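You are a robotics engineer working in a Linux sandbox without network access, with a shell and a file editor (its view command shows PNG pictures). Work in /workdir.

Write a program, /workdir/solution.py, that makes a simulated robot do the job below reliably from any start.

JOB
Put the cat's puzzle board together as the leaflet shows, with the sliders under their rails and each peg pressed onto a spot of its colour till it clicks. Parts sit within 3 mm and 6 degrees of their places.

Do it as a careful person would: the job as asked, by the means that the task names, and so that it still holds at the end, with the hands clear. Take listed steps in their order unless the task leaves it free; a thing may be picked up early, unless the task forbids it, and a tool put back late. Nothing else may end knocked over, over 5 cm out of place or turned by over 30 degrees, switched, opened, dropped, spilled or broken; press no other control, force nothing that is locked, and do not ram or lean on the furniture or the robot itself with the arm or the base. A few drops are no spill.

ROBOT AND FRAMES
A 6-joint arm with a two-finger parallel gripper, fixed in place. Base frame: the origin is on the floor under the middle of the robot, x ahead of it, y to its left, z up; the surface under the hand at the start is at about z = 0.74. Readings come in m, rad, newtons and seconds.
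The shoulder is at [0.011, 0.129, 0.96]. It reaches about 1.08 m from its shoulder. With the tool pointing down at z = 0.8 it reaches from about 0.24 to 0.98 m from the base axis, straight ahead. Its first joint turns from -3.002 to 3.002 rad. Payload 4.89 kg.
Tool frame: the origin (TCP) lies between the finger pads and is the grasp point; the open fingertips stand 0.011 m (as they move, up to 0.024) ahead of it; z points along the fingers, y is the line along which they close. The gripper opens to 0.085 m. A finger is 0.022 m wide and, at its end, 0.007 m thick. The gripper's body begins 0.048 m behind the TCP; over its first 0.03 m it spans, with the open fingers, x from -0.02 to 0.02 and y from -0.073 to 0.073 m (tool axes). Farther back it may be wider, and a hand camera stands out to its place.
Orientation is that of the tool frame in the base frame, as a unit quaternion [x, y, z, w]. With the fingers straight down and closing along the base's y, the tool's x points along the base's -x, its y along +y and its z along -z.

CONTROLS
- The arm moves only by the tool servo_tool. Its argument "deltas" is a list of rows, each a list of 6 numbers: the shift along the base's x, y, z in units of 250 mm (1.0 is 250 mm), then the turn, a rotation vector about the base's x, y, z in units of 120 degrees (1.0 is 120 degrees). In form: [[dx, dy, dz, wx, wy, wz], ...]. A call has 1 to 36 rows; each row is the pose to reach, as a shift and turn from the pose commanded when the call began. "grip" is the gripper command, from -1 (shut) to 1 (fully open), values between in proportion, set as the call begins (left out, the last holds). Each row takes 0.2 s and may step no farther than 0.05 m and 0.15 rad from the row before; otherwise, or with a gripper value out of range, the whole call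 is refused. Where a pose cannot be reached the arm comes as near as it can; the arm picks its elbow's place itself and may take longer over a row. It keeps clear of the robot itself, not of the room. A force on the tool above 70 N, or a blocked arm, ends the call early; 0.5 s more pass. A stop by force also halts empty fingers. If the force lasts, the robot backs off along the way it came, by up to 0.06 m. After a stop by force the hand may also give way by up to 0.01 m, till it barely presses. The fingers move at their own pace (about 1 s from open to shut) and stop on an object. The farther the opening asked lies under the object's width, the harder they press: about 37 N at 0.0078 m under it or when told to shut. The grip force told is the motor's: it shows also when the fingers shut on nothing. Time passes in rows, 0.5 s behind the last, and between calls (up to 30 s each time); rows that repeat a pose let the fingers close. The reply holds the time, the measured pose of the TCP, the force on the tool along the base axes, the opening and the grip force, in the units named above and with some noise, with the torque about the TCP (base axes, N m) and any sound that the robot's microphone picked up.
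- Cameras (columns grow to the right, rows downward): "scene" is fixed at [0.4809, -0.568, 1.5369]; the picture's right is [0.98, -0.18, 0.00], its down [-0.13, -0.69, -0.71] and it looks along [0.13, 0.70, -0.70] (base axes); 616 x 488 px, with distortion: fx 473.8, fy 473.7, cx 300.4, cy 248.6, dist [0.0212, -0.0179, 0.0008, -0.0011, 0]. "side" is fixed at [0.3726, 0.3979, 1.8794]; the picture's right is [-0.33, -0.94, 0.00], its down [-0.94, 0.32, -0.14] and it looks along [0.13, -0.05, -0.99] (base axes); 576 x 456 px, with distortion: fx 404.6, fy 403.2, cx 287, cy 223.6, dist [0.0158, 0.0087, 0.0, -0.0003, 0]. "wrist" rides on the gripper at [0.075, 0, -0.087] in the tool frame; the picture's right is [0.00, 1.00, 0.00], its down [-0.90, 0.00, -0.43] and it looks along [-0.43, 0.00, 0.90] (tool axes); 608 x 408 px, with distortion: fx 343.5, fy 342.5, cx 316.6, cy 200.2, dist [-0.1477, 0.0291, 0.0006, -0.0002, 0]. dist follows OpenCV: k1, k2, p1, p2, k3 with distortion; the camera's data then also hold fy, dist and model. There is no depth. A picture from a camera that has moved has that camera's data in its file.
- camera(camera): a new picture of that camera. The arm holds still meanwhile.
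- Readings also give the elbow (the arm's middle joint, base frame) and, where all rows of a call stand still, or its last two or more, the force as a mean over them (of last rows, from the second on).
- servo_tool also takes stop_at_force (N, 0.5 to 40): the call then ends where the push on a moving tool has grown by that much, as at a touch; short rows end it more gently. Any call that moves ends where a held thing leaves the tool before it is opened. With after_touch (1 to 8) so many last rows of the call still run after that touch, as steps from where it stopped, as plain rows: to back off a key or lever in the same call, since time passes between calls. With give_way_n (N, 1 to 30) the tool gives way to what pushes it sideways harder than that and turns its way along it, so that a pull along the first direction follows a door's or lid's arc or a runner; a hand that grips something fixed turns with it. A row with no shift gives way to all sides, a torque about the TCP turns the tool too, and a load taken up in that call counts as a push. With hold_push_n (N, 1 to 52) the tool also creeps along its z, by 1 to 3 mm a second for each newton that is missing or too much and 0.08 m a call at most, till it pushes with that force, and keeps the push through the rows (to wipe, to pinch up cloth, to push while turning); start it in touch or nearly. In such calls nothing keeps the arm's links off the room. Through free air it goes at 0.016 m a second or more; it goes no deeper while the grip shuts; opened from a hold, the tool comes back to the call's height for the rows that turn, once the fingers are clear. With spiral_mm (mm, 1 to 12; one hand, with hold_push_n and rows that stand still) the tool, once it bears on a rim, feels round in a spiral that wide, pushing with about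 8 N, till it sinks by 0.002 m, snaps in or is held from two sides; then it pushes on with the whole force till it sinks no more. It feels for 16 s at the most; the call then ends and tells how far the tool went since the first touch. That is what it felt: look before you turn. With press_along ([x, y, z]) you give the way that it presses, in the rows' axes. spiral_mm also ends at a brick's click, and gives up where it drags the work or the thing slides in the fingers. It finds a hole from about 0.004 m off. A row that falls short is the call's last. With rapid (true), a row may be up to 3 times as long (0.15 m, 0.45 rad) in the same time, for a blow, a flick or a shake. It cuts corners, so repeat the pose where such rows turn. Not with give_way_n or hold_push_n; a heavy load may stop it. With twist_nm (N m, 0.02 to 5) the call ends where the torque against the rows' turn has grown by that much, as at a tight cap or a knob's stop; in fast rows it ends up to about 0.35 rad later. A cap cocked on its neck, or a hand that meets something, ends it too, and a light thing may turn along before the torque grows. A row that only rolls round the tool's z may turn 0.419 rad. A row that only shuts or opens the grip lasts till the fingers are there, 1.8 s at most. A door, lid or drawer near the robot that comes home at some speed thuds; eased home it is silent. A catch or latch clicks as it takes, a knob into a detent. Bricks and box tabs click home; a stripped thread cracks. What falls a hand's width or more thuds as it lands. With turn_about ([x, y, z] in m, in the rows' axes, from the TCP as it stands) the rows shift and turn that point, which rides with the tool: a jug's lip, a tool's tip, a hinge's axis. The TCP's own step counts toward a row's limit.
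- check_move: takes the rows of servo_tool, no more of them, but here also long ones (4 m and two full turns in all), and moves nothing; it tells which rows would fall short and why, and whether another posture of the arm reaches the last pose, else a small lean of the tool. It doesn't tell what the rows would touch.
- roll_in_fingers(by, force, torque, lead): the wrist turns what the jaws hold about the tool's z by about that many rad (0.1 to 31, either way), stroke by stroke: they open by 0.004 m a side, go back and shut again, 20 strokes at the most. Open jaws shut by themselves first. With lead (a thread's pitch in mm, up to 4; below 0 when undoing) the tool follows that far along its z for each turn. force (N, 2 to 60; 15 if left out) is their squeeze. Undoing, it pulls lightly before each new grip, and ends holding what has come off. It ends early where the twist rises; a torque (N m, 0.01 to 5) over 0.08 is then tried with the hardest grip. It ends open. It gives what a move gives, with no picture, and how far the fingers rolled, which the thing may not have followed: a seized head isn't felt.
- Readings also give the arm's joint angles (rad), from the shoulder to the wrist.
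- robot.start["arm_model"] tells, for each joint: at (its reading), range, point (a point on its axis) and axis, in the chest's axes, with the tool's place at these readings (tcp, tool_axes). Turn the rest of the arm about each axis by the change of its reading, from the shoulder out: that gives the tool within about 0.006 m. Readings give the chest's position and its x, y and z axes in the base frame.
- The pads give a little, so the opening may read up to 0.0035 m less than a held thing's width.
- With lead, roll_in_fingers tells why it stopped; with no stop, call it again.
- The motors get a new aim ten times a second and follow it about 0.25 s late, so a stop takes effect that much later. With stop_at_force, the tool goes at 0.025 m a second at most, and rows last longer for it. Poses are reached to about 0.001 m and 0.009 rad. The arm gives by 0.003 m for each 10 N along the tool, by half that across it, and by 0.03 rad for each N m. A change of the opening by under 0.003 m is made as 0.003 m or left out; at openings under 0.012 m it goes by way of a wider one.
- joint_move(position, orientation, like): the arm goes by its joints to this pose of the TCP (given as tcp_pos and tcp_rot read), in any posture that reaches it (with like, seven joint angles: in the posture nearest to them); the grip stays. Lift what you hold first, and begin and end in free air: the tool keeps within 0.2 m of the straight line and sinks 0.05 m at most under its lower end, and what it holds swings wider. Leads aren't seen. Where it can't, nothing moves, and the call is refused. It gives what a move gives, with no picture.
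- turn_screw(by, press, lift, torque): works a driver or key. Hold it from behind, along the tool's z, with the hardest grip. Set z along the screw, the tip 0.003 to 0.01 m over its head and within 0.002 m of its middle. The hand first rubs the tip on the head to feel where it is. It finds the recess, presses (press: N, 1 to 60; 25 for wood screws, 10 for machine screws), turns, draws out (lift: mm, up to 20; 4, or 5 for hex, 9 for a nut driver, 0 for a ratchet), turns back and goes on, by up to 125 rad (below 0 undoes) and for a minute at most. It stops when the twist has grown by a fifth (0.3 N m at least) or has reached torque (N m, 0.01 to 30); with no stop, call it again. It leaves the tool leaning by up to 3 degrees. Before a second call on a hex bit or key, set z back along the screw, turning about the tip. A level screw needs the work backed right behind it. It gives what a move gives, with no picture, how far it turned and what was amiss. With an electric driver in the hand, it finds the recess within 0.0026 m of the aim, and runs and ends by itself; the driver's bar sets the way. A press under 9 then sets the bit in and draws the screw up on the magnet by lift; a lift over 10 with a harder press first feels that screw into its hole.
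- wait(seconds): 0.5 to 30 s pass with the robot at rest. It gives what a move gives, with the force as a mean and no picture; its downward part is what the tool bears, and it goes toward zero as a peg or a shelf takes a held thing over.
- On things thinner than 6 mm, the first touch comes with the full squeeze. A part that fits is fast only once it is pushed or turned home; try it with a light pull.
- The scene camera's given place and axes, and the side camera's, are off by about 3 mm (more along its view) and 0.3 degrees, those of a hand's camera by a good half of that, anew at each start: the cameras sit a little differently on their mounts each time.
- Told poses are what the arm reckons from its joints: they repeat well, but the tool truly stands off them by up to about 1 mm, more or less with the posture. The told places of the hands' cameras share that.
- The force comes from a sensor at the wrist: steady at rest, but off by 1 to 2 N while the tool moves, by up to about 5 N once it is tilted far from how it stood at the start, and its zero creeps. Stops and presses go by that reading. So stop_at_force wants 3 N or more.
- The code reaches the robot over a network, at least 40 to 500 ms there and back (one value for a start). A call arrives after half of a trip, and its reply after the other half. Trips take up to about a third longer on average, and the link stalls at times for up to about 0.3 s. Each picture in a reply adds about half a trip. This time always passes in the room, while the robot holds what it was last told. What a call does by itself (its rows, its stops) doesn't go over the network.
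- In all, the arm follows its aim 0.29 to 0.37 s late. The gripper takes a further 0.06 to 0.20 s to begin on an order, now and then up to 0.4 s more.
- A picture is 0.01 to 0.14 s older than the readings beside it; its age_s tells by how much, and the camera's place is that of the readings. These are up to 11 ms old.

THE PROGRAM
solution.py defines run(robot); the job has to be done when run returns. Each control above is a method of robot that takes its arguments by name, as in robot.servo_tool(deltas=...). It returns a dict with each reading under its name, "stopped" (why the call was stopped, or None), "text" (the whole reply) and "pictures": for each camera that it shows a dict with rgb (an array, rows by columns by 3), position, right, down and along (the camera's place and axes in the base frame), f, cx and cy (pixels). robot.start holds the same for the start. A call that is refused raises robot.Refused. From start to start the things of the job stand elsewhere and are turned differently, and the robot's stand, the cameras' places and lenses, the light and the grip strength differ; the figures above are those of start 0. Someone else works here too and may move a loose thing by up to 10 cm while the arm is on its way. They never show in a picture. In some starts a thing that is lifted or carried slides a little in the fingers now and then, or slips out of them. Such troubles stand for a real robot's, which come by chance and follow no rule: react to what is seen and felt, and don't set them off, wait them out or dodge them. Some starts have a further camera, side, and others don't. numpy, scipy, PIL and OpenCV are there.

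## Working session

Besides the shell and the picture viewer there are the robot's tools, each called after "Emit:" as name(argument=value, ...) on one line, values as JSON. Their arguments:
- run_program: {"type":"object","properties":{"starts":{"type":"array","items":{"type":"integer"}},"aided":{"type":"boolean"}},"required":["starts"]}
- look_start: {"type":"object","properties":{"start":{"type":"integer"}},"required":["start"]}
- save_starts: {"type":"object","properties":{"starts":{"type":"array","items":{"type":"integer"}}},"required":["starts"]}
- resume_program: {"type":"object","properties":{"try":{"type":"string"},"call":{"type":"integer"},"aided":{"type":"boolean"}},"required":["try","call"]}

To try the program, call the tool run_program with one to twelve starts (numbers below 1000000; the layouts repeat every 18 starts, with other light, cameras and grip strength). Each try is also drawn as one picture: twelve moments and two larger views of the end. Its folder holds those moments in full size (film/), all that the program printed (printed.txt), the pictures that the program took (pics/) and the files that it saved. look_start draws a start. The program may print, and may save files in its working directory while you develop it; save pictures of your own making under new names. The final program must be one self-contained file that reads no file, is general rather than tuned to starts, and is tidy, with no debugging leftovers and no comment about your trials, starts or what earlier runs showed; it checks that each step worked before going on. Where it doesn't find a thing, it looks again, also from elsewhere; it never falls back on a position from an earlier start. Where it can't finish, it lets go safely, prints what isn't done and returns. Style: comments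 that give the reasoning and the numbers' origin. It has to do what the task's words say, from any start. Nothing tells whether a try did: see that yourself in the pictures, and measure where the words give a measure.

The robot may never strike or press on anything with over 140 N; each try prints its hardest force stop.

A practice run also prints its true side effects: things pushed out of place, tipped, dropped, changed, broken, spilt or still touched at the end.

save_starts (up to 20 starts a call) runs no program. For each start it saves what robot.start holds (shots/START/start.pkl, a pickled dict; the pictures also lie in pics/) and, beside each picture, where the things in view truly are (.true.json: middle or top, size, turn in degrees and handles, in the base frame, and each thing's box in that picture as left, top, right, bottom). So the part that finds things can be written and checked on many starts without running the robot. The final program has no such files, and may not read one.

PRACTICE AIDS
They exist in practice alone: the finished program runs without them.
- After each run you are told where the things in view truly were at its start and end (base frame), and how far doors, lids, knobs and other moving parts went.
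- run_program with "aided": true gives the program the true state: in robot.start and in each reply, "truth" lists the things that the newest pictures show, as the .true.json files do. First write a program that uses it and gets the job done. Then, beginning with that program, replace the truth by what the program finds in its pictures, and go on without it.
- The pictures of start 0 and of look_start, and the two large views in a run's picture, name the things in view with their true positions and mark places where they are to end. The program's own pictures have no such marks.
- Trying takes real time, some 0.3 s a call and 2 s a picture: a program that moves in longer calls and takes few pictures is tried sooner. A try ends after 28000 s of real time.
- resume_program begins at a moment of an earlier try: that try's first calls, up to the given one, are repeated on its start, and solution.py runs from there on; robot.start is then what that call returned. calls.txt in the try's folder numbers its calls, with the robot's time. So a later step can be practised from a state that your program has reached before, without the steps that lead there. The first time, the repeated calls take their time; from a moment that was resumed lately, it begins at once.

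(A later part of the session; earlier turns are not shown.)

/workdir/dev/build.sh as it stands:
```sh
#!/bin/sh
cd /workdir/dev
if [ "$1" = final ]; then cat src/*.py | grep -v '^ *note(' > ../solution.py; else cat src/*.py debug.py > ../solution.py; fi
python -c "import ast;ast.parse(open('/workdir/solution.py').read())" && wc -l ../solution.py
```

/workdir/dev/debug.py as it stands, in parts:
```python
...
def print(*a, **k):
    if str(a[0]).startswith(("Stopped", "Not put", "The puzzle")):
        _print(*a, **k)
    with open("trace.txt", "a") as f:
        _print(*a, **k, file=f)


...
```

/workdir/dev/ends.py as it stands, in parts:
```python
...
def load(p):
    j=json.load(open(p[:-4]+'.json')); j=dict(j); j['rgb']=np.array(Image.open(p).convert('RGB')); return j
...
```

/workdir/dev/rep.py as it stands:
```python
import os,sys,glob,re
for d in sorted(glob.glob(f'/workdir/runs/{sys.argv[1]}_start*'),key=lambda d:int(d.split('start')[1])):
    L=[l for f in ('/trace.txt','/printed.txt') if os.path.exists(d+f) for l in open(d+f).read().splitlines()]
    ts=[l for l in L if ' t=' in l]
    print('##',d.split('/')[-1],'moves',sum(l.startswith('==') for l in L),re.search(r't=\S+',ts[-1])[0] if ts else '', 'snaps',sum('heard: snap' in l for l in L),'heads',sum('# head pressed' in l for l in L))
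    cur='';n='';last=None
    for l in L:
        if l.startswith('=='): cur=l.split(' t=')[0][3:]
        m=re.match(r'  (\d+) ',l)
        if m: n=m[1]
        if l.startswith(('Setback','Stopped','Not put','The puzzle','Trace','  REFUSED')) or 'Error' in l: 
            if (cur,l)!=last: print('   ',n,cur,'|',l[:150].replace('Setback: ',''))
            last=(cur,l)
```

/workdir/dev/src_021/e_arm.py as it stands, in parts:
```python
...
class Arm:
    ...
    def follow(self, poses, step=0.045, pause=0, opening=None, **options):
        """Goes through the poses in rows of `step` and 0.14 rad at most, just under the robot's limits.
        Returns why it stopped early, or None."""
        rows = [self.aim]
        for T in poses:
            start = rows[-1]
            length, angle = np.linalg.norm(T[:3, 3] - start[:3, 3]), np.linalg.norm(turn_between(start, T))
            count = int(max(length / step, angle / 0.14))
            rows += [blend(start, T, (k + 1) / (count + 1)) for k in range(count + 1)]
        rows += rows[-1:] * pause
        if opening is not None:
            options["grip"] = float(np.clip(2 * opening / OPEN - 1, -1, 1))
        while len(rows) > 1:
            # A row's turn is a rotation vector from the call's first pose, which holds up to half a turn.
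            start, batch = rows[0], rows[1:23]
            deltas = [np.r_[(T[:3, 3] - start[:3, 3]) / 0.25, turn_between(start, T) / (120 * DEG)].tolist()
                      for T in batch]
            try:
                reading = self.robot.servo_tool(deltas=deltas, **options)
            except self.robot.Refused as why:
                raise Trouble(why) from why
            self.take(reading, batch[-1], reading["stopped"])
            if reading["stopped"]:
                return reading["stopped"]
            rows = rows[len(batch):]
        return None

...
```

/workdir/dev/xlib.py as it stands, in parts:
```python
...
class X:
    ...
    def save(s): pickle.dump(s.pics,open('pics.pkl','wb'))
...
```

View /workdir/runs/022_start723023/film.png

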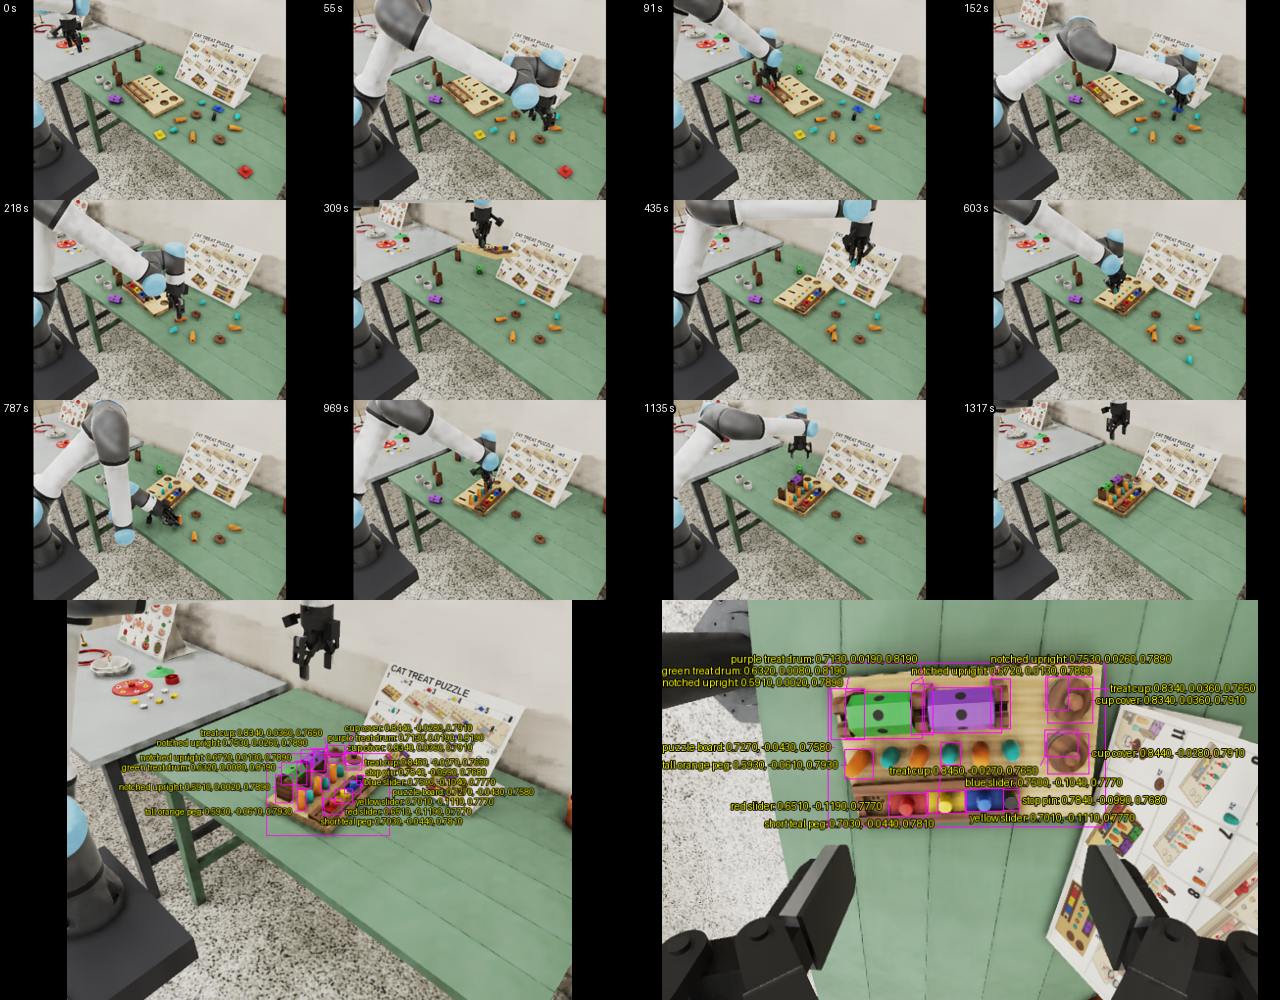

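View /workdir/runs/022_start116/film.png

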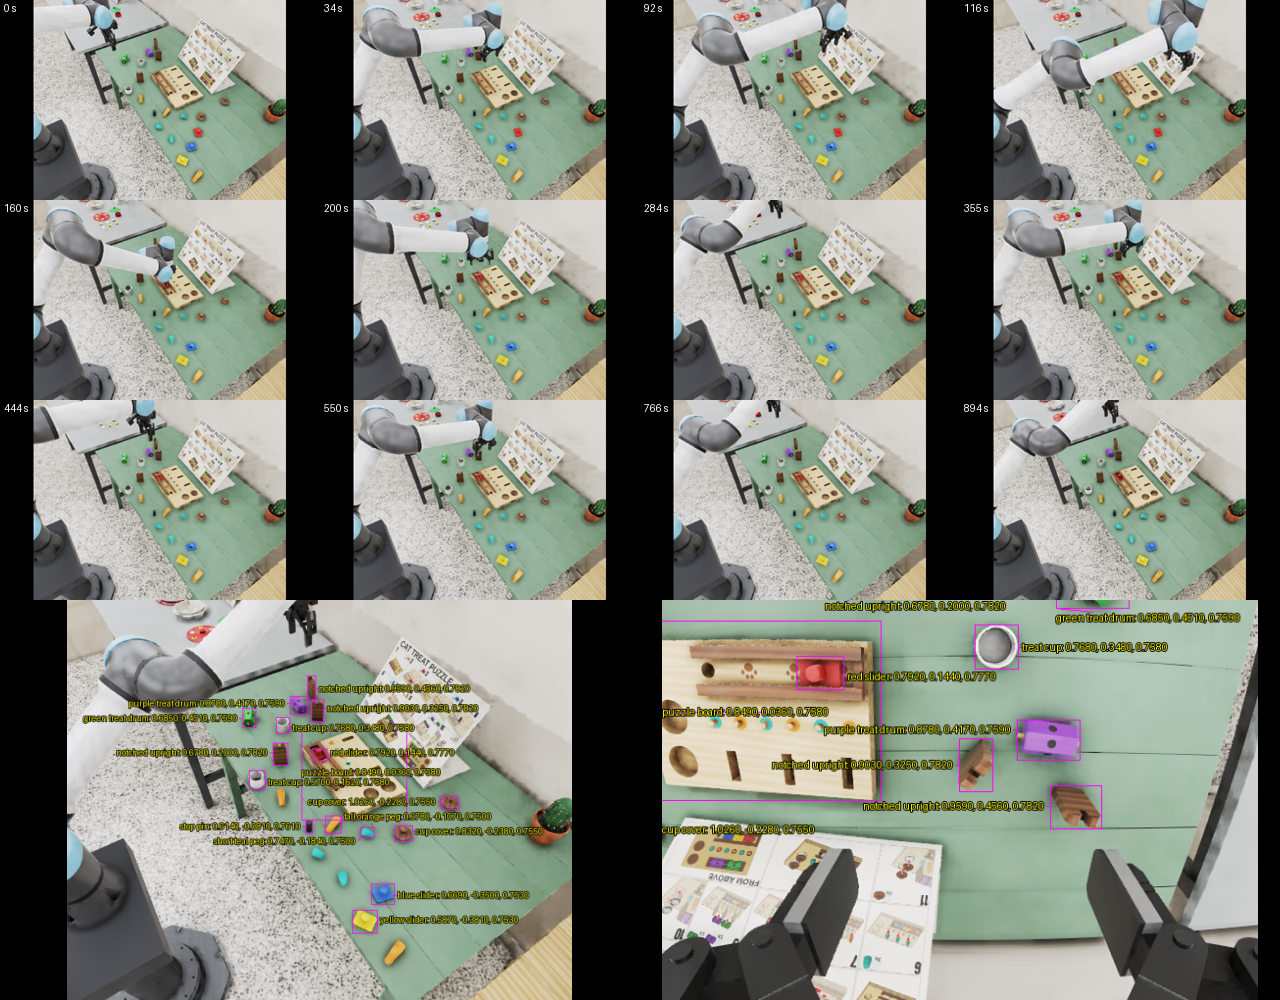

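View /workdir/runs/022_start112/film.png

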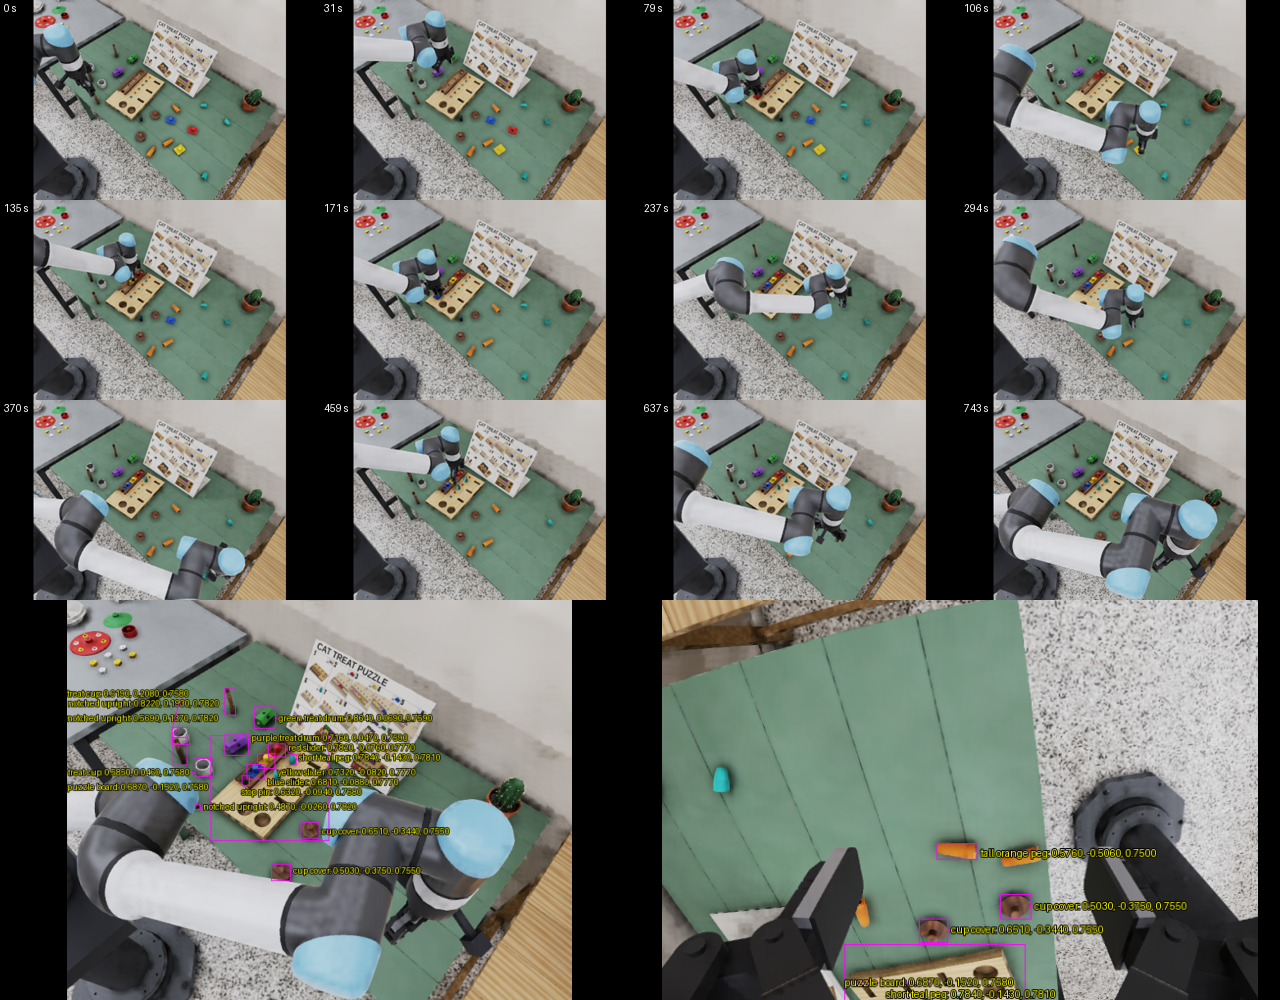

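```bash
cd /workdir/dev; sed -n 60,140p debug.py; cat tr.py lib.py
```

```text
                if w.held and r.get("truth"):
                    T = j.arm.pose @ j.hold
                    c = apply(T, w.held.kind.middle)
                    ts = [t for t in r["truth"] if _same(w.held.kind, t)]
                    if ts:
                        t = min(ts, key=lambda t: np.linalg.norm(c - t["centre"]))
                        print(f"  # TRUE held {w.held.kind.name} d={(t['centre']-c)*1000} in tool {(t['centre']-c)@j.arm.pose[:3,:3]*1000} tilt {t['tilt']} for {_tilt(T,1)}")
            else:
                _STATE["t"] = r["time"]
                known = ("time", "tcp_", "ft_force", "wrist_torque", "opening", "finger_force", "joint", "elbow", "chest", "truth")
                extra = " | ".join(l for l in r["text"].splitlines() if not l.startswith(known))[:330]
                if "heard" in extra and "keys" not in _STATE:
                    _STATE["keys"] = 1
                    print("  KEYS", list(r), r.get("heard"))
                o = {a: (round(b, 2) if isinstance(b, float) else b) for a, b in k.items() if a not in ("deltas", "press_along")}
                print(f"  {_STATE['n']} t={r['time']} rows {len(k.get('deltas', []))} {o or ''} p={np.array(r['tcp_pos'])*1000} F={r['ft_force']} o={r['opening']*1000:.1f}/{r['finger_force']} {extra}")
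            return r
        return call


_init = Job.__init__


def _spy_init(self, robot):
    _STATE["job"] = self
    _init(self, _Spy(robot))


Job.__init__ = _spy_init
import sys,re,os,glob
d=glob.glob(f'/workdir/runs/{sys.argv[1]}')[0];a,b=int(sys.argv[2]),int(sys.argv[3]);n=0
f=d+'/trace.txt' if os.path.exists(d+'/trace.txt') else d+'/printed.txt'
for l in open(f).read().splitlines():
    m=re.match(r'  (\d+) ',l)
    if m: n=int(m[1])
    if a<=n<=b and l.strip() and '# presence' not in l and not re.match(r'  # new .* 0\.[0-5]\d? \S+ \S+$',l):
        l=re.sub(r'mean force: \[.*?\]','',l);l=re.sub(r'; the commanded pose.*','',l);l=l.replace('the force on the tool changed by as much as was asked','FORCE').replace('it sank and bears again, or is held from two sides','SANK').replace('stopped in row','row').replace('the tool went since the first touch','went').replace("'stop_at_force'",'saf').replace("'",'')
        l=re.sub(r'\s+',' ',l)
        if len(sys.argv)>4 and (not re.search(sys.argv[4],l)): continue
        print(l[:220] if m or len(sys.argv)<=4 else f'({n}) '+l[:200])
import glob,pickle,time,sys
_src=''.join(open(f).read() for f in sorted(glob.glob('/workdir/dev/src/*.py')))+'\nVERBOSE=[0]\n'+open('/workdir/dev/debug.py').read().split('def _same')[0].replace('r = lambda ms','if not VERBOSE[0]: return\n    r = lambda ms')
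open('/workdir/dev/_all.py','w').write(_src.replace('def print(','def _unused('))
sys.path.insert(0,'/workdir/dev')
from _all import *
np.set_printoptions(precision=3,suppress=True,linewidth=200)
PAL=np.array([(0,0,0),(90,130,110),(230,210,170),(120,60,40),(255,255,255),(130,130,140),(25,25,25),(200,90,60),(255,0,0),(255,255,0),(0,60,255),(0,255,255),(255,140,0),(0,220,0),(170,0,255)],np.uint8)
def loadp(run): return pickle.load(open(f'/workdir/runs/{run}/pics.pkl','rb'))
def mkviews(P):
    cams={k:Camera() for k in('scene','side','wrist')}
    return cams,[View(c,cams[c['cam']],c['opening'] if c['cam']=='wrist' else None) for c in P]
def grid(ims,n,name='/workdir/dev/v/p.png',s=1):
    h=max(i.shape[0] for i in ims);w=max(i.shape[1] for i in ims)
    ims=[np.pad(i.astype(np.uint8),((0,h-i.shape[0]),(0,w-i.shape[1]),(0,0))) for i in ims]
    while len(ims)%n: ims.append(ims[0]*0)
    im=np.vstack([np.hstack(ims[k:k+n]) for k in range(0,len(ims),n)])
    cv2.imwrite(name,cv2.resize(im,None,fx=s,fy=s,interpolation=cv2.INTER_AREA if s<1 else cv2.INTER_CUBIC)[:,:,::-1])
def draw(im,v,pieces,col=(255,0,255)):
    m=v.paint(pieces).astype(np.uint8);im[(cv2.dilate(m,np.ones((3,3),np.uint8))-m)>0]=col
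import json,os
from PIL import Image
class Run:
    def __init__(s,name):
        s.dir=f'/workdir/runs/{name}';s.log={e['n']:e for e in pickle.load(open(s.dir+'/log.pkl','rb'))};s.cam=Camera()
        fs=sorted((f for f in glob.glob(s.dir+'/pics/*.json') if not f.split('/')[-1].startswith('000_') and 'true' not in f),key=lambda f:int(f.split('/')[-1].split('_')[0]))
        assert len(fs)==len(s.log),(len(fs),len(s.log))
        s.files=dict(zip(sorted(s.log),[f[:-5] for f in fs]))
        for n in sorted(s.log)[:3]: s.view(n)
    def pic(s,n):
        f=s.files[n];c=json.load(open(f+'.json'));c['rgb']=np.array(Image.open(f+'.png').convert('RGB'));return c
    def view(s,n):
        e=s.log[n];s.cam.mount=e['mount'];c=s.pic(n);v=View(c,s.cam,e['opening']);v.raw=c['rgb'];return v
    def world(s,n):
        e=s.log[n];w=World();w.board,w.leaflet=e['board'],e['leaflet']
        for i,T,pl in e['parts']:
            p=Part(KINDS[i],T);p.place=None if pl is None else PLACES[pl];w.parts.append(p)
        if os.path.exists(s.dir+'/maps.pkl'): w.table,w.tall=[np.unpackbits(m)[:w.table.size].reshape(w.table.shape)>0 for m in pickle.load(open(s.dir+'/maps.pkl','rb'))]
        if e.get('held_i') is not None: w.held=w.parts[e['held_i']]
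        return w
def show_edges(v,kind,T,reach=5,s=2,box=None,solids=()):
    im=cv2.resize(v.raw,None,fx=s,fy=s,interpolation=cv2.INTER_CUBIC)
    pts,nr,out=part_edges(v,kind.pieces,kind.colours,solids,T,reach);px=v.project(pts)
    for p,n,o in zip(px,nr,out):
        cv2.circle(im,tuple(np.int32((p+.5)*s)),1,(255,0,255) if np.isfinite(o) else (255,0,0),-1)
        if np.isfinite(o) and abs(o)>1.3: cv2.circle(im,tuple(np.int32((p+n*o+.5)*s)),1,(255,255,255),-1)
    return im if box is None else im[box[1]*s:box[3]*s,box[0]*s:box[2]*s]
```

```bash
cd /workdir/dev; cp ../solution.py final_021.py; ./build.sh
```

```text
1935 ../solution.py
```

Emit:
run_program(starts=[723023,51021,112], aided=true)

```text
start 723023: the program ran to its end; ended at 1022 s after 583 calls; force stops 0; side effects: none; picture: runs/023_start723023/film.png
truly, at the start (base frame, m): puzzle board middle [0.672, 0.011, 0.758], turned -100.0 degrees; red slider middle [0.572, -0.602, 0.753], turned -9.0 degrees; yellow slider middle [0.481, -0.232, 0.753], turned 71.0 degrees; blue slider middle [0.827, -0.325, 0.753], turned 94.0 degrees; stop pin middle [0.743, -0.351, 0.761], turned 134.0 degrees; notched upright middle [0.614, 0.228, 0.782], turned 100.0 degrees; notched upright middle [0.676, 0.351, 0.782], turned -57.0 degrees; notched upright middle [0.897, 0.373, 0.782], turned 5.0 degrees; green treat drum middle [0.89, 0.156, 0.759], turned 45.0 degrees; purple treat drum middle [0.494, 0.11, 0.759], turned 113.0 degrees; treat cup middle [0.551, 0.338, 0.758], turned -81.0 degrees; cup cover middle [0.708, -0.269, 0.755], turned -127.0 degrees; treat cup middle [0.545, 0.247, 0.758], turned -97.0 degrees; cup cover middle [0.644, -0.444, 0.755], turned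 104.0 degrees; tall orange peg middle [0.624, -0.24, 0.75], turned -30.0 degrees; short teal peg middle [0.831, -0.429, 0.75], turned -167.0 degrees
truly, at the end (base frame, m): puzzle board middle [0.673, 0.011, 0.758], turned -100.0 degrees; red slider middle [0.628, 0.123, 0.777], turned 81.0 degrees; yellow slider middle [0.619, 0.074, 0.777], turned 80.0 degrees; blue slider middle [0.61, 0.025, 0.777], turned 80.0 degrees; stop pin middle [0.601, -0.025, 0.768], turned 153.0 degrees; notched upright middle [0.758, 0.125, 0.789], turned 80.0 degrees; notched upright middle [0.744, 0.044, 0.789], turned -100.0 degrees; notched upright middle [0.73, -0.036, 0.789], turned -100.0 degrees; green treat drum middle [0.752, 0.084, 0.819], turned 80.0 degrees; purple treat drum middle [0.738, 0.004, 0.819], turned 79.0 degrees; treat cup middle [0.649, -0.106, 0.765], turned -123.0 degrees; cup cover middle [0.712, -0.117, 0.791], turned -123.0 degrees; treat cup middle [0.713, -0.117, 0.765], turned -137.0 degrees; cup cover middle [0.65, -0.106, 0.791], turned 124.0 degrees; tall orange peg middle [0.699, 0.143, 0.793], turned -130.0 degrees; short teal peg middle [0.666, -0.039, 0.781], turned 21.0 degrees
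The puzzle is put together.

start 51021: the program ran to its end; ended at 1087 s after 593 calls; force stops 0; side effects: none; picture: runs/023_start51021/film.png
truly, at the start (base frame, m): puzzle board middle [0.838, 0.084, 0.758], turned -89.0 degrees; red slider middle [1.044, -0.3, 0.753], turned 95.0 degrees; yellow slider middle [0.764, -0.404, 0.753], turned 171.0 degrees; blue slider middle [0.975, -0.371, 0.753], turned -18.0 degrees; stop pin middle [0.637, 0.163, 0.761], turned -179.0 degrees; notched upright middle [0.766, 0.322, 0.782], turned 30.0 degrees; notched upright middle [0.974, 0.092, 0.782], turned 178.0 degrees; notched upright middle [0.972, 0.281, 0.782], turned -54.0 degrees; green treat drum middle [0.668, 0.384, 0.759], turned 107.0 degrees; purple treat drum middle [0.694, 0.544, 0.759], turned -35.0 degrees; treat cup middle [0.949, 0.346, 0.758], turned 79.0 degrees; cup cover middle [0.835, -0.238, 0.755], turned -121.0 degrees; treat cup middle [0.669, 0.221, 0.758], turned 151.0 degrees; cup cover middle [0.655, 0.087, 0.755], turned -116.0 degrees; tall orange peg middle [0.746, -0.319, 0.75], turned 76.0 degrees; short teal peg middle [0.779, -0.156, 0.75], turned 50.0 degrees
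truly, at the end (base frame, m): puzzle board middle [0.834, 0.085, 0.758], turned -87.0 degrees; red slider middle [0.766, 0.185, 0.777], turned 92.0 degrees; yellow slider middle [0.769, 0.134, 0.777], turned -88.0 degrees; blue slider middle [0.771, 0.082, 0.777], turned 92.0 degrees; stop pin middle [0.772, 0.034, 0.768], turned 168.0 degrees; notched upright middle [0.899, 0.052, 0.789], turned 93.0 degrees; notched upright middle [0.893, 0.215, 0.789], turned -87.0 degrees; notched upright middle [0.896, 0.133, 0.789], turned -87.0 degrees; green treat drum middle [0.895, 0.173, 0.819], turned 92.0 degrees; purple treat drum middle [0.898, 0.092, 0.82], turned -87.0 degrees; treat cup middle [0.902, -0.031, 0.765], turned 61.0 degrees; cup cover middle [0.901, -0.031, 0.791], turned -104.0 degrees; treat cup middle [0.838, -0.034, 0.765], turned 123.0 degrees; cup cover middle [0.838, -0.034, 0.791], turned -128.0 degrees; tall orange peg middle [0.837, 0.072, 0.793], turned -88.0 degrees; short teal peg middle [0.832, 0.183, 0.781], turned 104.0 degrees
The puzzle is put together.

start 112: the program ran to its end; ended at 764 s after 416 calls; force stops 0; side effects: none; picture: runs/023_start112/film.png
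truly, at the start (base frame, m): puzzle board middle [0.686, -0.153, 0.758], turned -173.0 degrees; red slider middle [0.722, -0.556, 0.753], turned 112.0 degrees; yellow slider middle [0.589, -0.572, 0.753], turned 167.0 degrees; blue slider middle [0.687, -0.429, 0.753], turned -69.0 degrees; stop pin middle [0.576, -0.307, 0.761], turned 130.0 degrees; notched upright middle [0.569, 0.137, 0.782], turned 151.0 degrees; notched upright middle [0.487, -0.026, 0.782], turned -18.0 degrees; notched upright middle [0.822, 0.193, 0.782], turned -29.0 degrees; green treat drum middle [0.864, 0.069, 0.759], turned 8.0 degrees; purple treat drum middle [0.716, 0.047, 0.759], turned -4.0 degrees; treat cup middle [0.585, 0.046, 0.758], turned -94.0 degrees; cup cover middle [0.503, -0.375, 0.755], turned -82.0 degrees; treat cup middle [0.619, 0.208, 0.758], turned -72.0 degrees; cup cover middle [0.651, -0.344, 0.755], turned -125.0 degrees; tall orange peg middle [0.576, -0.506, 0.75], turned -14.0 degrees; short teal peg middle [0.891, -0.509, 0.75], turned 122.0 degrees
truly, at the end (base frame, m): puzzle board middle [0.687, -0.152, 0.758], turned -174.0 degrees; red slider middle [0.78, -0.076, 0.777], turned -174.0 degrees; yellow slider middle [0.73, -0.082, 0.777], turned -174.0 degrees; blue slider middle [0.681, -0.087, 0.777], turned 7.0 degrees; stop pin middle [0.632, -0.093, 0.768], turned 151.0 degrees; notched upright middle [0.569, 0.137, 0.782], turned 151.0 degrees; notched upright middle [0.487, -0.026, 0.782], turned -18.0 degrees; notched upright middle [0.822, 0.193, 0.782], turned -29.0 degrees; green treat drum middle [0.864, 0.069, 0.759], turned 8.0 degrees; purple treat drum middle [0.716, 0.047, 0.759], turned -4.0 degrees; treat cup middle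 [0.585, 0.046, 0.758], turned -94.0 degrees; cup cover middle [0.503, -0.375, 0.755], turned -82.0 degrees; treat cup middle [0.619, 0.208, 0.758], turned -72.0 degrees; cup cover middle [0.651, -0.344, 0.755], turned -125.0 degrees; tall orange peg middle [0.576, -0.506, 0.75], turned -14.0 degrees; short teal peg middle [0.784, -0.143, 0.781], turned -142.0 degrees
Stopped: too many setbacks
Not put in: teal peg, orange peg, orange peg, orange peg, upright, upright, upright, purple drum, green drum, cup, cup, cover, cover
```

```bash
cd /workdir; awk '$2>=235 && $2<=312' runs/022_start723023/calls.txt | tr '\n' ';' | sed 's/servo_tool/S/g'; echo; ls runs/022_start723023/pics | grep png | sort -n | sed -n 20,60p | tr '\n' ' '; echo; cd dev; python rep.py 023; python tr.py 023_start112 150 215 | cut -c1-200
```

```text
120 235.9 s S;121 236.1 s camera;122 238.6 s S;123 239.8 s S;124 240.9 s S;125 243.5 s S;126 246.2 s S;127 247.6 s S;128 247.8 s camera;129 249.7 s S;130 250.9 s S;131 252.7 s S;132 254.2 s S;133 255.4 s S;134 260.6 s S;135 261.8 s S;136 263.0 s S;137 263.2 s camera;138 265.9 s S;139 267.3 s S;140 268.5 s S;141 270.3 s S;142 273.1 s S;143 274.4 s S;144 274.6 s camera;145 276.6 s S;146 277.8 s S;147 279.7 s S;148 281.3 s S;149 282.5 s S;150 285.4 s S;151 286.6 s S;152 286.8 s camera;153 287.9 s S;154 290.6 s S;155 292.4 s S;156 294.3 s S;157 296.9 s S;158 297.0 s camera;159 300.7 s S;160 300.9 s camera;161 304.4 s S;162 304.6 s camera;163 309.0 s S;
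085_wrist.png 089_wrist.png 098_wrist.png 109_wrist.png 111_wrist.png 114_wrist.png 123_wrist.png 132_wrist.png 134_wrist.png 138_wrist.png 148_wrist.png 156_wrist.png 166_wrist.png 174_wrist.png 182_wrist.png 189_wrist.png 191_wrist.png 193_wrist.png 197_wrist.png 199_wrist.png 201_wrist.png 204_wrist.png 206_wrist.png 208_wrist.png 212_wrist.png 214_wrist.png 216_wrist.png 221_wrist.png 223_wrist.png 225_wrist.png 227_wrist.png 229_wrist.png 232_wrist.png 235_wrist.png 237_wrist.png 239_wrist.png 243_wrist.png 245_wrist.png 247_wrist.png 249_wrist.png 251_wrist.png 
## 023_start112 moves 12 t=763.9 snaps 2 heads 0
    175 teal peg | the jaws didn't get the teal peg
    243 teal peg | no teal peg can be got at
    285 red slider | no teal peg can be got at
    415 red slider | Stopped: too many setbacks
    416 red slider | Not put in: teal peg, orange peg, orange peg, orange peg, upright, upright, upright, purple drum, green drum, cup, cup, cover, cover
    416 red slider | Stopped: too many setbacks
    416 red slider | Not put in: teal peg, orange peg, orange peg, orange peg, upright, upright, upright, purple drum, green drum, cup, cup, cover, cover
## 023_start51021 moves 28 t=1086.9 snaps 6 heads 0
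    593 cover | The puzzle is put together.
## 023_start723023 moves 28 t=1021.9 snaps 6 heads 0
    583 cover | The puzzle is put together.
 150 t=292.2 rows 1 {grip: -1.0} p=[ 666.9 -448.7 768.2] F=[0.0, 0.0, 0.1] o=21.6/46.2 
 151 t=293.4 rows 2 p=[ 666.5 -448.3 800.1] F=[0.4, 0.1, -0.6] o=21.6/46.0 
 152 t=298.1 rows 19 p=[ 783.5 -142.2 836.6] F=[-0.2, -0.3, -0.1] o=21.6/45.7 
 153 t=299.3 rows 2 p=[ 783.8 -142.7 831.2] F=[0.2, -0.2, -0.1] o=21.6/46.0 
 154 picture
 # TRUE held teal peg d=[0.3 0.3 0. ] in tool [ 0.2 0.4 -0. ] tilt 0 for 0
 # board d=[ 0. -0. 0.] r=[0. 0. 0.2] 1.0 162.0
 # held d=[ 0.1 -0.1 0. ] r=[-0. 0. 0.] 1.0 -0.1 0.1 -0.0
 155 t=300.6 rows 1 p=[ 783.8 -142.7 831.3] F=[0.2, -0.2, -0.1] o=21.6/46.2 
 KEYS [stopped, text, time, tcp_pos, tcp_rot, ft_force, wrist_torque, opening, finger_force, joint angles, elbow, "joints allow a turn about the tools z of", chest position, chest axes, heard, row 11,
 156 t=303.4 rows 11 {saf: 18} p=[ 783.9 -142.7 793.5] F=[1.4, -0.8, -5.8] o=21.6/45.8 heard: snap | row 11: FORCE
 # touch d=[-0.1 -0.5 1.3] r=[ 0. -0. -0.]
 157 t=304.8 rows 3 {saf: 40} p=[ 784. -142.9 791.9] F=[-6.4, 2.1, 15.9] o=21.6/46.2 
 # pressed True d=[ 0. -0.7 -0.3] r=[ 0. -0. -0.]
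 158 t=307.0 rows 1 {grip: -0.21} p=[ 784. -142.9 792. ] F=[0.3, 0.0, 0.5] o=33.1/0.1 
 159 t=308.3 rows 2 p=[ 783.5 -142.7 808. ] F=[-0.1, 0.1, 0.0] o=33.1/0.1 
 160 t=309.3 rows 1 p=[ 783.6 -142.7 817.1] F=[0.2, 0.1, -0.3] o=33.1/0.0 
 161 t=310.5 rows 2 p=[ 784. -142.9 863.5] F=[0.2, 0.1, 0.1] o=33.1/0.3 
 162 t=312.2 rows 4 {grip: 1.0} p=[ 780. -136.4 888.2] F=[0.2, -0.2, 0.0] o=85.1/0.0 
 163 t=313.4 rows 2 p=[ 779.9 -136.5 865.4] F=[0.2, -0.2, -0.1] o=85.1/0.0 
 164 picture
 165 t=317.5 rows 15 {grip: 1.0} p=[ 780.1 -147.3 865.5] F=[0.2, 0.0, -0.1] o=85.1/0.0 
 166 picture
 # board d=[-0. 0.2 0. ] r=[ 0. 0. -0.1] 0.94 386.0
== teal peg t=317.5 call 166 cost 11.3 w 31 tilt 45>50 last False at [ 889. -651. 753.]
 167 t=324.3 rows 22 {grip: 1.0} p=[ 840.5 -572.6 864.1] F=[-0.9, 1.0, -0.5] o=85.1/0.0 
 168 t=325.7 rows 3 {grip: 1.0} p=[ 846. -611.7 859.1] F=[-0.9, 1.3, -0.1] o=85.1/0.2 
 169 t=327.2 rows 3 p=[ 845.9 -611.6 815.6] F=[-1.4, 1.1, -0.2] o=85.1/0.1 
 170 picture
 # pick teal peg d=[-3.2 0.8 -0.1] r=[-0. -0.7 3.9]
 171 t=329.6 rows 1 {grip: -0.04} p=[ 845.9 -611.5 815.4] F=[-1.0, 1.0, -0.3] o=41.2/0.0 
 172 t=331.1 rows 3 p=[ 874.6 -649.5 787.3] F=[-1.1, 1.3, -0.1] o=41.2/0.1 
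 173 t=332.9 rows 5 {saf: 7} p=[ 874.4 -649.4 766.1] F=[-1.1, 0.8, 0.0] o=41.2/0.0 
 174 t=334.7 rows 1 {grip: -1.0} p=[ 874.4 -649.4 766. ] F=[-0.8, 1.1, -0.1] o=0.0/24.6 
 175 t=336.4 rows 1 {grip: -0.04} p=[ 874.4 -649.4 766. ] F=[-0.6, 1.1, -0.2] o=41.2/0.0 
Setback: the jaws didnt get the teal peg
 176 t=338.2 rows 5 p=[ 874. -649.2 865.7] F=[-0.7, 1.2, -0.2] o=41.2/0.1 
 177 t=342.5 rows 17 {grip: 1.0} p=[662.7 -92.4 941.7] F=[0.0, -0.5, -0.1] o=85.1/0.0 
 178 picture
 179 t=346.3 rows 14 {grip: 1.0} p=[ 626.5 -169.6 941.9] F=[0.2, 0.2, 0.1] o=85.1/0.1 
 180 picture
 181 t=350.0 rows 13 {grip: 1.0} p=[ 699.4 -212.5 941.6] F=[-0.4, -0.1, 0.0] o=85.1/0.0 
 182 picture
 # board d=[-0.1 -0.1 0. ] r=[ 0. 0. -0.1] 0.98 831.0
 # judge stop pin d=[ 0.2 -0.4 0. ] r=[-0. -0. 0.] 0.65 0.01
 # judge blue slider d=[-1.9 -0.9 0. ] r=[0. 0. 0.] 0.62 -1.86
 # judge yellow slider d=[-1.7 -1.6 0. ] r=[0. 0. 0.] 0.84 -1.66
 # judge red slider d=[-2.9 -1.9 0. ] r=[0. 0. 0.] 0.79 -2.93
 183 t=353.8 rows 12 {grip: 1.0} p=[ 737.7 -581.9 941.9] F=[-0.4, -0.4, -0.2] o=85.1/0.0 
 184 picture
 185 t=357.5 rows 13 {grip: 1.0} p=[ 729.5 -592.5 942.3] F=[0.0, -0.4, 0.0] o=85.1/0.1 
 186 picture
 187 t=361.3 rows 14 {grip: 1.0} p=[ 775.7 -535.1 942.5] F=[-0.2, -0.6, -0.2] o=85.1/0.1 
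 188 picture
 # gone teal peg at [ 885.7 -649.7 752.9] tilt 100 0.67
 # new teal peg at [ 900.4 -669.7 752.9] tilt 100 0.88 0.92 1.0
== teal peg t=361.3 call 188 cost 5.7 w 22 tilt 10>10 last False at [ 552. -742. 753.]
 189 t=369.0 rows 22 {grip: 1.0} p=[ 548.7 -744.4 854.6] F=[-0.3, 0.0, 0.4] o=85.1/0.1 
 190 t=370.1 rows 1 {grip: 1.0} p=[ 548.7 -744.3 854.5] F=[-0.1, -0.2, 0.4] o=85.1/0.0 
 191 t=371.3 rows 2 p=[ 548.2 -745.1 837.9] F=[-0.7, -0.4, 0.6] o=85.1/0.1 
 192 picture
 # pick teal peg d=[ 0.5 -0.7 0. ] r=[-0.1 -0. -0.6]
 193 t=373.4 rows 1 {grip: -0.25} p=[ 548.3 -744.8 837.2] F=[-0.7, -0.3, 0.4] o=32.0/0.2 
 194 t=374.7 rows 2 p=[ 560.6 -742.4 791.5] F=[0.1, 0.0, -0.2] o=32.0/0.0 
 195 t=376.5 rows 5 {saf: 7} p=[ 560.6 -742.5 769. ] F=[-0.5, -0.5, 0.4] o=32.0/0.2 
 196 t=378.1 rows 1 {grip: -1.0} p=[ 560.6 -742.5 768.9] F=[-0.4, -0.4, 0.5] o=22.1/45.8 
 197 t=379.4 rows 2 p=[ 560.4 -742.2 800.9] F=[-0.7, -0.2, -0.2] o=22.1/45.6 
 198 t=384.6 rows 22 p=[ 642.2 -533. 804.7] F=[0.0, -0.5, 0.3] o=22.1/45.5 
 199 t=387.2 rows 9 p=[ 672.1 -456. 804.4] F=[0.2, -0.8, -0.1] o=22.1/45.8 
 200 t=388.5 rows 2 p=[ 672. -456.2 798.9] F=[0.4, -0.8, 0.3] o=22.1/46.2 
 201 picture
 # TRUE held teal peg d=[118. 308.2 1.1] in tool [132.6 301.4 22.3] tilt 0 for 100
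 202 t=391.2 rows 8 {saf: 5} p=[ 672. -456.1 769.2] F=[0.5, -1.0, 0.9] o=22.1/45.0 row 8: FORCE
 # down d=[-0. -0.1 0.3] r=[-0. -0. 0.]
 203 t=392.6 rows 1 {grip: -0.2} p=[ 672. -456.1 769.2] F=[0.2, -0.7, 0.4] o=34.5/0.1 
 204 t=393.9 rows 2 p=[ 672.2 -456.1 793.9] F=[0.5, -0.6, 0.0] o=34.5/0.1 
== teal peg t=393.9 call 204 cost 3.5 w 22 tilt 50>50 last False at [ 678. -462. 753.]
 205 t=397.0 rows 3 p=[ 672.3 -455.9 864.8] F=[0.1, -0.6, 0.0] o=34.5/0.2 
 206 t=401.0 rows 16 {grip: 1.0} p=[ 620.2 -403.6 865.8] F=[-1.1, 0.7, 0.3] o=85.1/0.1 
 207 t=402.4 rows 3 p=[ 619.6 -404.1 810.4] F=[-1.4, 0.8, -0.3] o=85.1/0.1 
 208 picture
 # pick teal peg d=[-3.5 0.7 -0. ] r=[ 0.4 -0.4 -3.2]
 209 t=405.6 rows 1 {grip: -0.25} p=[ 619.6 -404.1 810.5] F=[-1.5, 0.8, -0.3] o=32.4/0.0 
 210 t=406.9 rows 2 p=[ 654.2 -440.9 787.5] F=[-1.0, 1.0, 0.0] o=32.4/0.2 
 211 t=408.7 rows 5 {saf: 7} p=[ 654.6 -441. 765.6] F=[-1.2, 0.6, 0.2] o=32.4/0.0 
 212 t=410.3 rows 1 {grip: -1.0} p=[ 654.6 -441. 765.6] F=[-1.1, 0.7, 0.2] o=20.0/45.7 
 213 t=411.6 rows 2 p=[ 654.5 -441. 797. ] F=[-1.2, 0.7, -0.5] o=20.0/45.4 
 214 t=416.6 rows 21 p=[ 661.1 -466.7 803.2] F=[0.9, -0.2, 2.5] o=20.0/45.6 
 215 t=417.9 rows 2 p=[ 661.2 -466.8 795.6] F=[0.9, -0.1, 2.8] o=20.0/46.1 
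```

```bash
cd /workdir; grep -H -A12 -E '^== teal.*at \[ *(88[0-9]|89[0-9])\. +-6[45][0-9]' runs/*/trace.txt runs/*/printed.txt | grep -E '==|grip.: -|Setback|pick' | cut -c1-230; echo; grep -h -E '^== .* peg.* w (2[4-9]|[3-9][0-9])' runs/0{08,09,1,2}*/trace.txt | wc -l;  grep -H -E '^== .* peg.* w (2[4-9]|[3-9][0-9])' runs/*/trace.txt | cut -c1-150
```

```text
runs/009_start4/trace.txt:== teal peg t=373.9 call 165 cost 11.1 w 33 tilt 44>40 last False at [ 891. -652.  753.]
runs/009_start4/trace.txt-  # pick teal peg d=[0.9 0.3 0.1] r=[ 0.   0.7 -3.7]
runs/009_start4/trace.txt-  173 t=393.9 rows 1 {'grip': -1.0} p=[ 880.  -652.4  767.3] F=[-0.2, 1.3, 2.5] o=24.8/38.0 mean force: [-0.03, 0.95, 1.71]
runs/015_start22/trace.txt:== teal peg t=308.3 call 164 cost 9.1 w 33 tilt 40>40 last False at [ 889. -654.  753.]
runs/015_start22/trace.txt-  # pick teal peg d=[1.4 1.1 0.1] r=[ 0.   0.4 -2.4]
runs/015_start22/trace.txt-  171 t=322.3 rows 1 {'grip': -1.0} p=[ 879.7 -655.   768.7] F=[-0.4, -1.5, 4.1] o=25.6/45.6 mean force: [-0.65, -1.12, 3.07]
runs/023_start112/trace.txt:== teal peg t=317.5 call 166 cost 11.3 w 31 tilt 45>50 last False at [ 889. -651.  753.]
runs/023_start112/trace.txt-  # pick teal peg d=[-3.2  0.8 -0.1] r=[-0.  -0.7  3.9]
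runs/023_start112/trace.txt-  171 t=329.6 rows 1 {'grip': -0.04} p=[ 845.9 -611.5  815.4] F=[-1.0, 1.0, -0.3] o=41.2/0.0 mean force: [-1.12, 1.02, -0.14]
runs/023_start112/trace.txt-  174 t=334.7 rows 1 {'grip': -1.0} p=[ 874.4 -649.4  766. ] F=[-0.8, 1.1, -0.1] o=0.0/24.6 mean force: [-1.01, 1.15, 0.31]

12
runs/009_start11/trace.txt:== orange peg t=529.4 call 301 cost 6.1 w 58 tilt 16>0 last False at [1011.   10.  752.]
runs/009_start4/trace.txt:== teal peg t=373.9 call 165 cost 11.1 w 33 tilt 44>40 last False at [ 891. -652.  753.]
runs/010_start11/trace.txt:== orange peg t=537.7 call 325 cost 6.1 w 59 tilt 12>5 last False at [1015.   11.  752.]
runs/010_start3/trace.txt:== orange peg t=741.0 call 362 cost 6.3 w 59 tilt 33>5 last False at [ 957. -478.  752.]
runs/010_start9/trace.txt:== orange peg t=635.5 call 378 cost 6.6 w 59 tilt 22>5 last False at [970. -21. 752.]
runs/015_start22/trace.txt:== teal peg t=308.3 call 164 cost 9.1 w 33 tilt 40>40 last False at [ 889. -654.  753.]
runs/015_start27/trace.txt:== orange peg t=495.7 call 287 cost 6.6 w 59 tilt 22>5 last False at [968. -20. 752.]
runs/015_start27/trace.txt:== orange peg t=694.2 call 399 cost 7.4 w 59 tilt 37>5 last False at [1010.  -10.  752.]
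runs/015_start32/trace.txt:== orange peg t=696.0 call 345 cost 7.9 w 29 tilt 29>30 last False at [999. -57. 752.]
runs/020_start27/trace.txt:== orange peg t=1076.8 call 227 cost 6.7 w 59 tilt 10>10 last False at [1010.  -10.  752.]
runs/023_start112/trace.txt:== teal peg t=317.5 call 166 cost 11.3 w 31 tilt 45>50 last False at [ 889. -651.  753.]
runs/023_start51021/trace.txt:== orange peg t=473.9 call 256 cost 6.7 w 59 tilt 30>0 last False at [969. -21. 752.]grep: runs/008*/trace.txt: No such file or directory
```

```bash
cd /workdir/dev; cat > /workdir/solution.py <<'EOF'
import numpy as np
def run(robot):
    s = robot.start
    print({k: s[k] for k in s if k in ("time", "tcp_pos", "ft_force", "opening", "heard", "stopped")})
    print(s.get("text"))
    r = robot.wait(seconds=0.5)
    print({k: r[k] for k in r if k in ("time", "tcp_pos", "ft_force", "opening", "heard", "stopped")})
EOF
python - <<'EOF'
import sys,json,glob
import numpy as np
from PIL import Image
fs=[f'/workdir/runs/022_start723023/pics/{n}_wrist.png' for n in (166,174,182,189)]
ims=[np.array(Image.open(f).convert('RGB')) for f in fs]
Image.fromarray(np.vstack([np.hstack(ims[:2]),np.hstack(ims[2:])])).save('/workdir/dev/v/p.png')
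for f in fs: print(f[-13:],json.load(open(f[:-4]+'.json'))['position'])
print([l.split()[0] for l in open('/workdir/runs/022_start723023/calls.txt') if 'camera' in l][:45])
print(sorted(int(f.split('/')[-1].split('_')[0]) for f in glob.glob('/workdir/runs/022_start723023/pics/*wrist.png'))[:46])
EOF
```

```text
166_wrist.png [0.7585, 0.239, 0.9088]
174_wrist.png [0.654, 0.2387, 0.9293]
182_wrist.png [0.618, 0.1185, 0.9217]
189_wrist.png [0.6236, 0.1383, 1.0291]
['3', '5', '7', '9', '11', '13', '15', '17', '19', '23', '32', '42', '44', '47', '55', '65', '67', '70', '78', '87', '89', '91', '99', '107', '109', '112', '121', '128', '137', '144', '152', '158', '160', '162', '165', '167', '169', '171', '173', '175', '178', '180', '182', '186', '188']
[0, 4, 6, 9, 11, 14, 16, 19, 21, 24, 29, 41, 55, 57, 61, 71, 83, 85, 89, 98, 109, 111, 114, 123, 132, 134, 138, 148, 156, 166, 174, 182, 189, 191, 193, 197, 199, 201, 204, 206, 208, 212, 214, 216, 221, 223]
```

Emit:
resume_program(try="022_start723023", call=154)

```text
start 723023: the program ran to its end; ended at 292 s after 1 calls; force stops 0; side effects: cpuz peg3 is still touched; picture: runs/024_start723023/film.png
truly, at the start (base frame, m): puzzle board middle [0.672, 0.011, 0.758], turned -100.0 degrees; red slider middle [0.572, -0.602, 0.753], turned -9.0 degrees; yellow slider middle [0.481, -0.232, 0.753], turned 71.0 degrees; blue slider middle [0.827, -0.325, 0.753], turned 94.0 degrees; stop pin middle [0.743, -0.351, 0.761], turned 134.0 degrees; notched upright middle [0.614, 0.228, 0.782], turned 100.0 degrees; notched upright middle [0.676, 0.351, 0.782], turned -57.0 degrees; notched upright middle [0.897, 0.373, 0.782], turned 5.0 degrees; green treat drum middle [0.89, 0.156, 0.759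], turned 45.0 degrees; purple treat drum middle [0.494, 0.11, 0.759], turned 113.0 degrees; treat cup middle [0.551, 0.338, 0.758], turned -81.0 degrees; cup cover middle [0.708, -0.269, 0.755], turned -127.0 degrees; treat cup middle [0.545, 0.247, 0.758], turned -97.0 degrees; cup cover middle [0.644, -0.444, 0.755], turned 104.0 degrees; tall orange peg middle [0.624, -0.24, 0.75], turned -30.0 degrees; short teal peg middle [0.831, -0.429, 0.75], turned -167.0 degrees
truly, at the end (base frame, m): puzzle board middle [0.672, 0.012, 0.758], turned -100.0 degrees; red slider middle [0.626, 0.124, 0.778], turned 81.0 degrees; yellow slider middle [0.617, 0.074, 0.778], turned 80.0 degrees; blue slider middle [0.609, 0.025, 0.777], turned 80.0 degrees; stop pin middle [0.6, -0.025, 0.768], turned 153.0 degrees; notched upright middle [0.614, 0.228, 0.782], turned 100.0 degrees; notched upright middle [0.676, 0.351, 0.782], turned -57.0 degrees; notched upright middle [0.897, 0.373, 0.782], turned 5.0 degrees; green treat drum middle [0.89, 0.156, 0.759], turned 45.0 degrees; purple treat drum middle [0.494, 0.11, 0.759], turned 113.0 degrees; treat cup middle [0.551, 0.338, 0.758], turned -81.0 degrees; cup cover middle [0.708, -0.269, 0.755], turned -127.0 degrees; treat cup middle [0.545, 0.247, 0.758], turned -97.0 degrees; cup cover middle [0.644, -0.444, 0.755], turned 104.0 degrees; tall orange peg middle [0.624, -0.24, 0.75], turned -30.0 degrees; short teal peg middle [0.831, -0.429, 0.75], turned -167.0 degrees
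{'stopped': "stopped in row 10: the force on the tool changed by as much as was asked; the commanded pose now lies on the row's line, as far along as the tool got", 'time': 290.6, 'tcp_pos': [0.6912, 0.1068, 0.7977], 'ft_force': [-0.6, 0.7, -6.8], 'opening': 0.022}
time: 290.6
tcp_pos: [0.6912, 0.1068, 0.7977]
tcp_rot: [0.084, 0.996, 0.0, 0.001]
ft_force: [-0.6, 0.7, -6.8]
wrist_torque: [-0.04, -0.13, -0.01]
opening: 0.022
finger_force: 50.2
joint angles: [-0.044, 0.604, 0.0, 1.726, 2.334, 1.571, 0.126]
elbow: [0.302, -0.004, 1.31]
joints allow a turn about the tool's z of: [2.793, -3.142]
chest position: [0.0001, -0.0001, 0.9599]
chest axes: [[1.0, 0.0, -0.0001], [0.0, 1.0, 0.0], [0.0001, 0.0, 1.0]]
stopped in row 10: the force on the tool changed by as much as was asked; the commanded pose now lies on the row's line, as far along as the tool got
{'stopped': None, 'time': 291.8, 'tcp_pos': [0.6917, 0.1065, 0.7982], 'ft_force': [-1.6, 0.3, -6.9], 'opening': 0.022}
```

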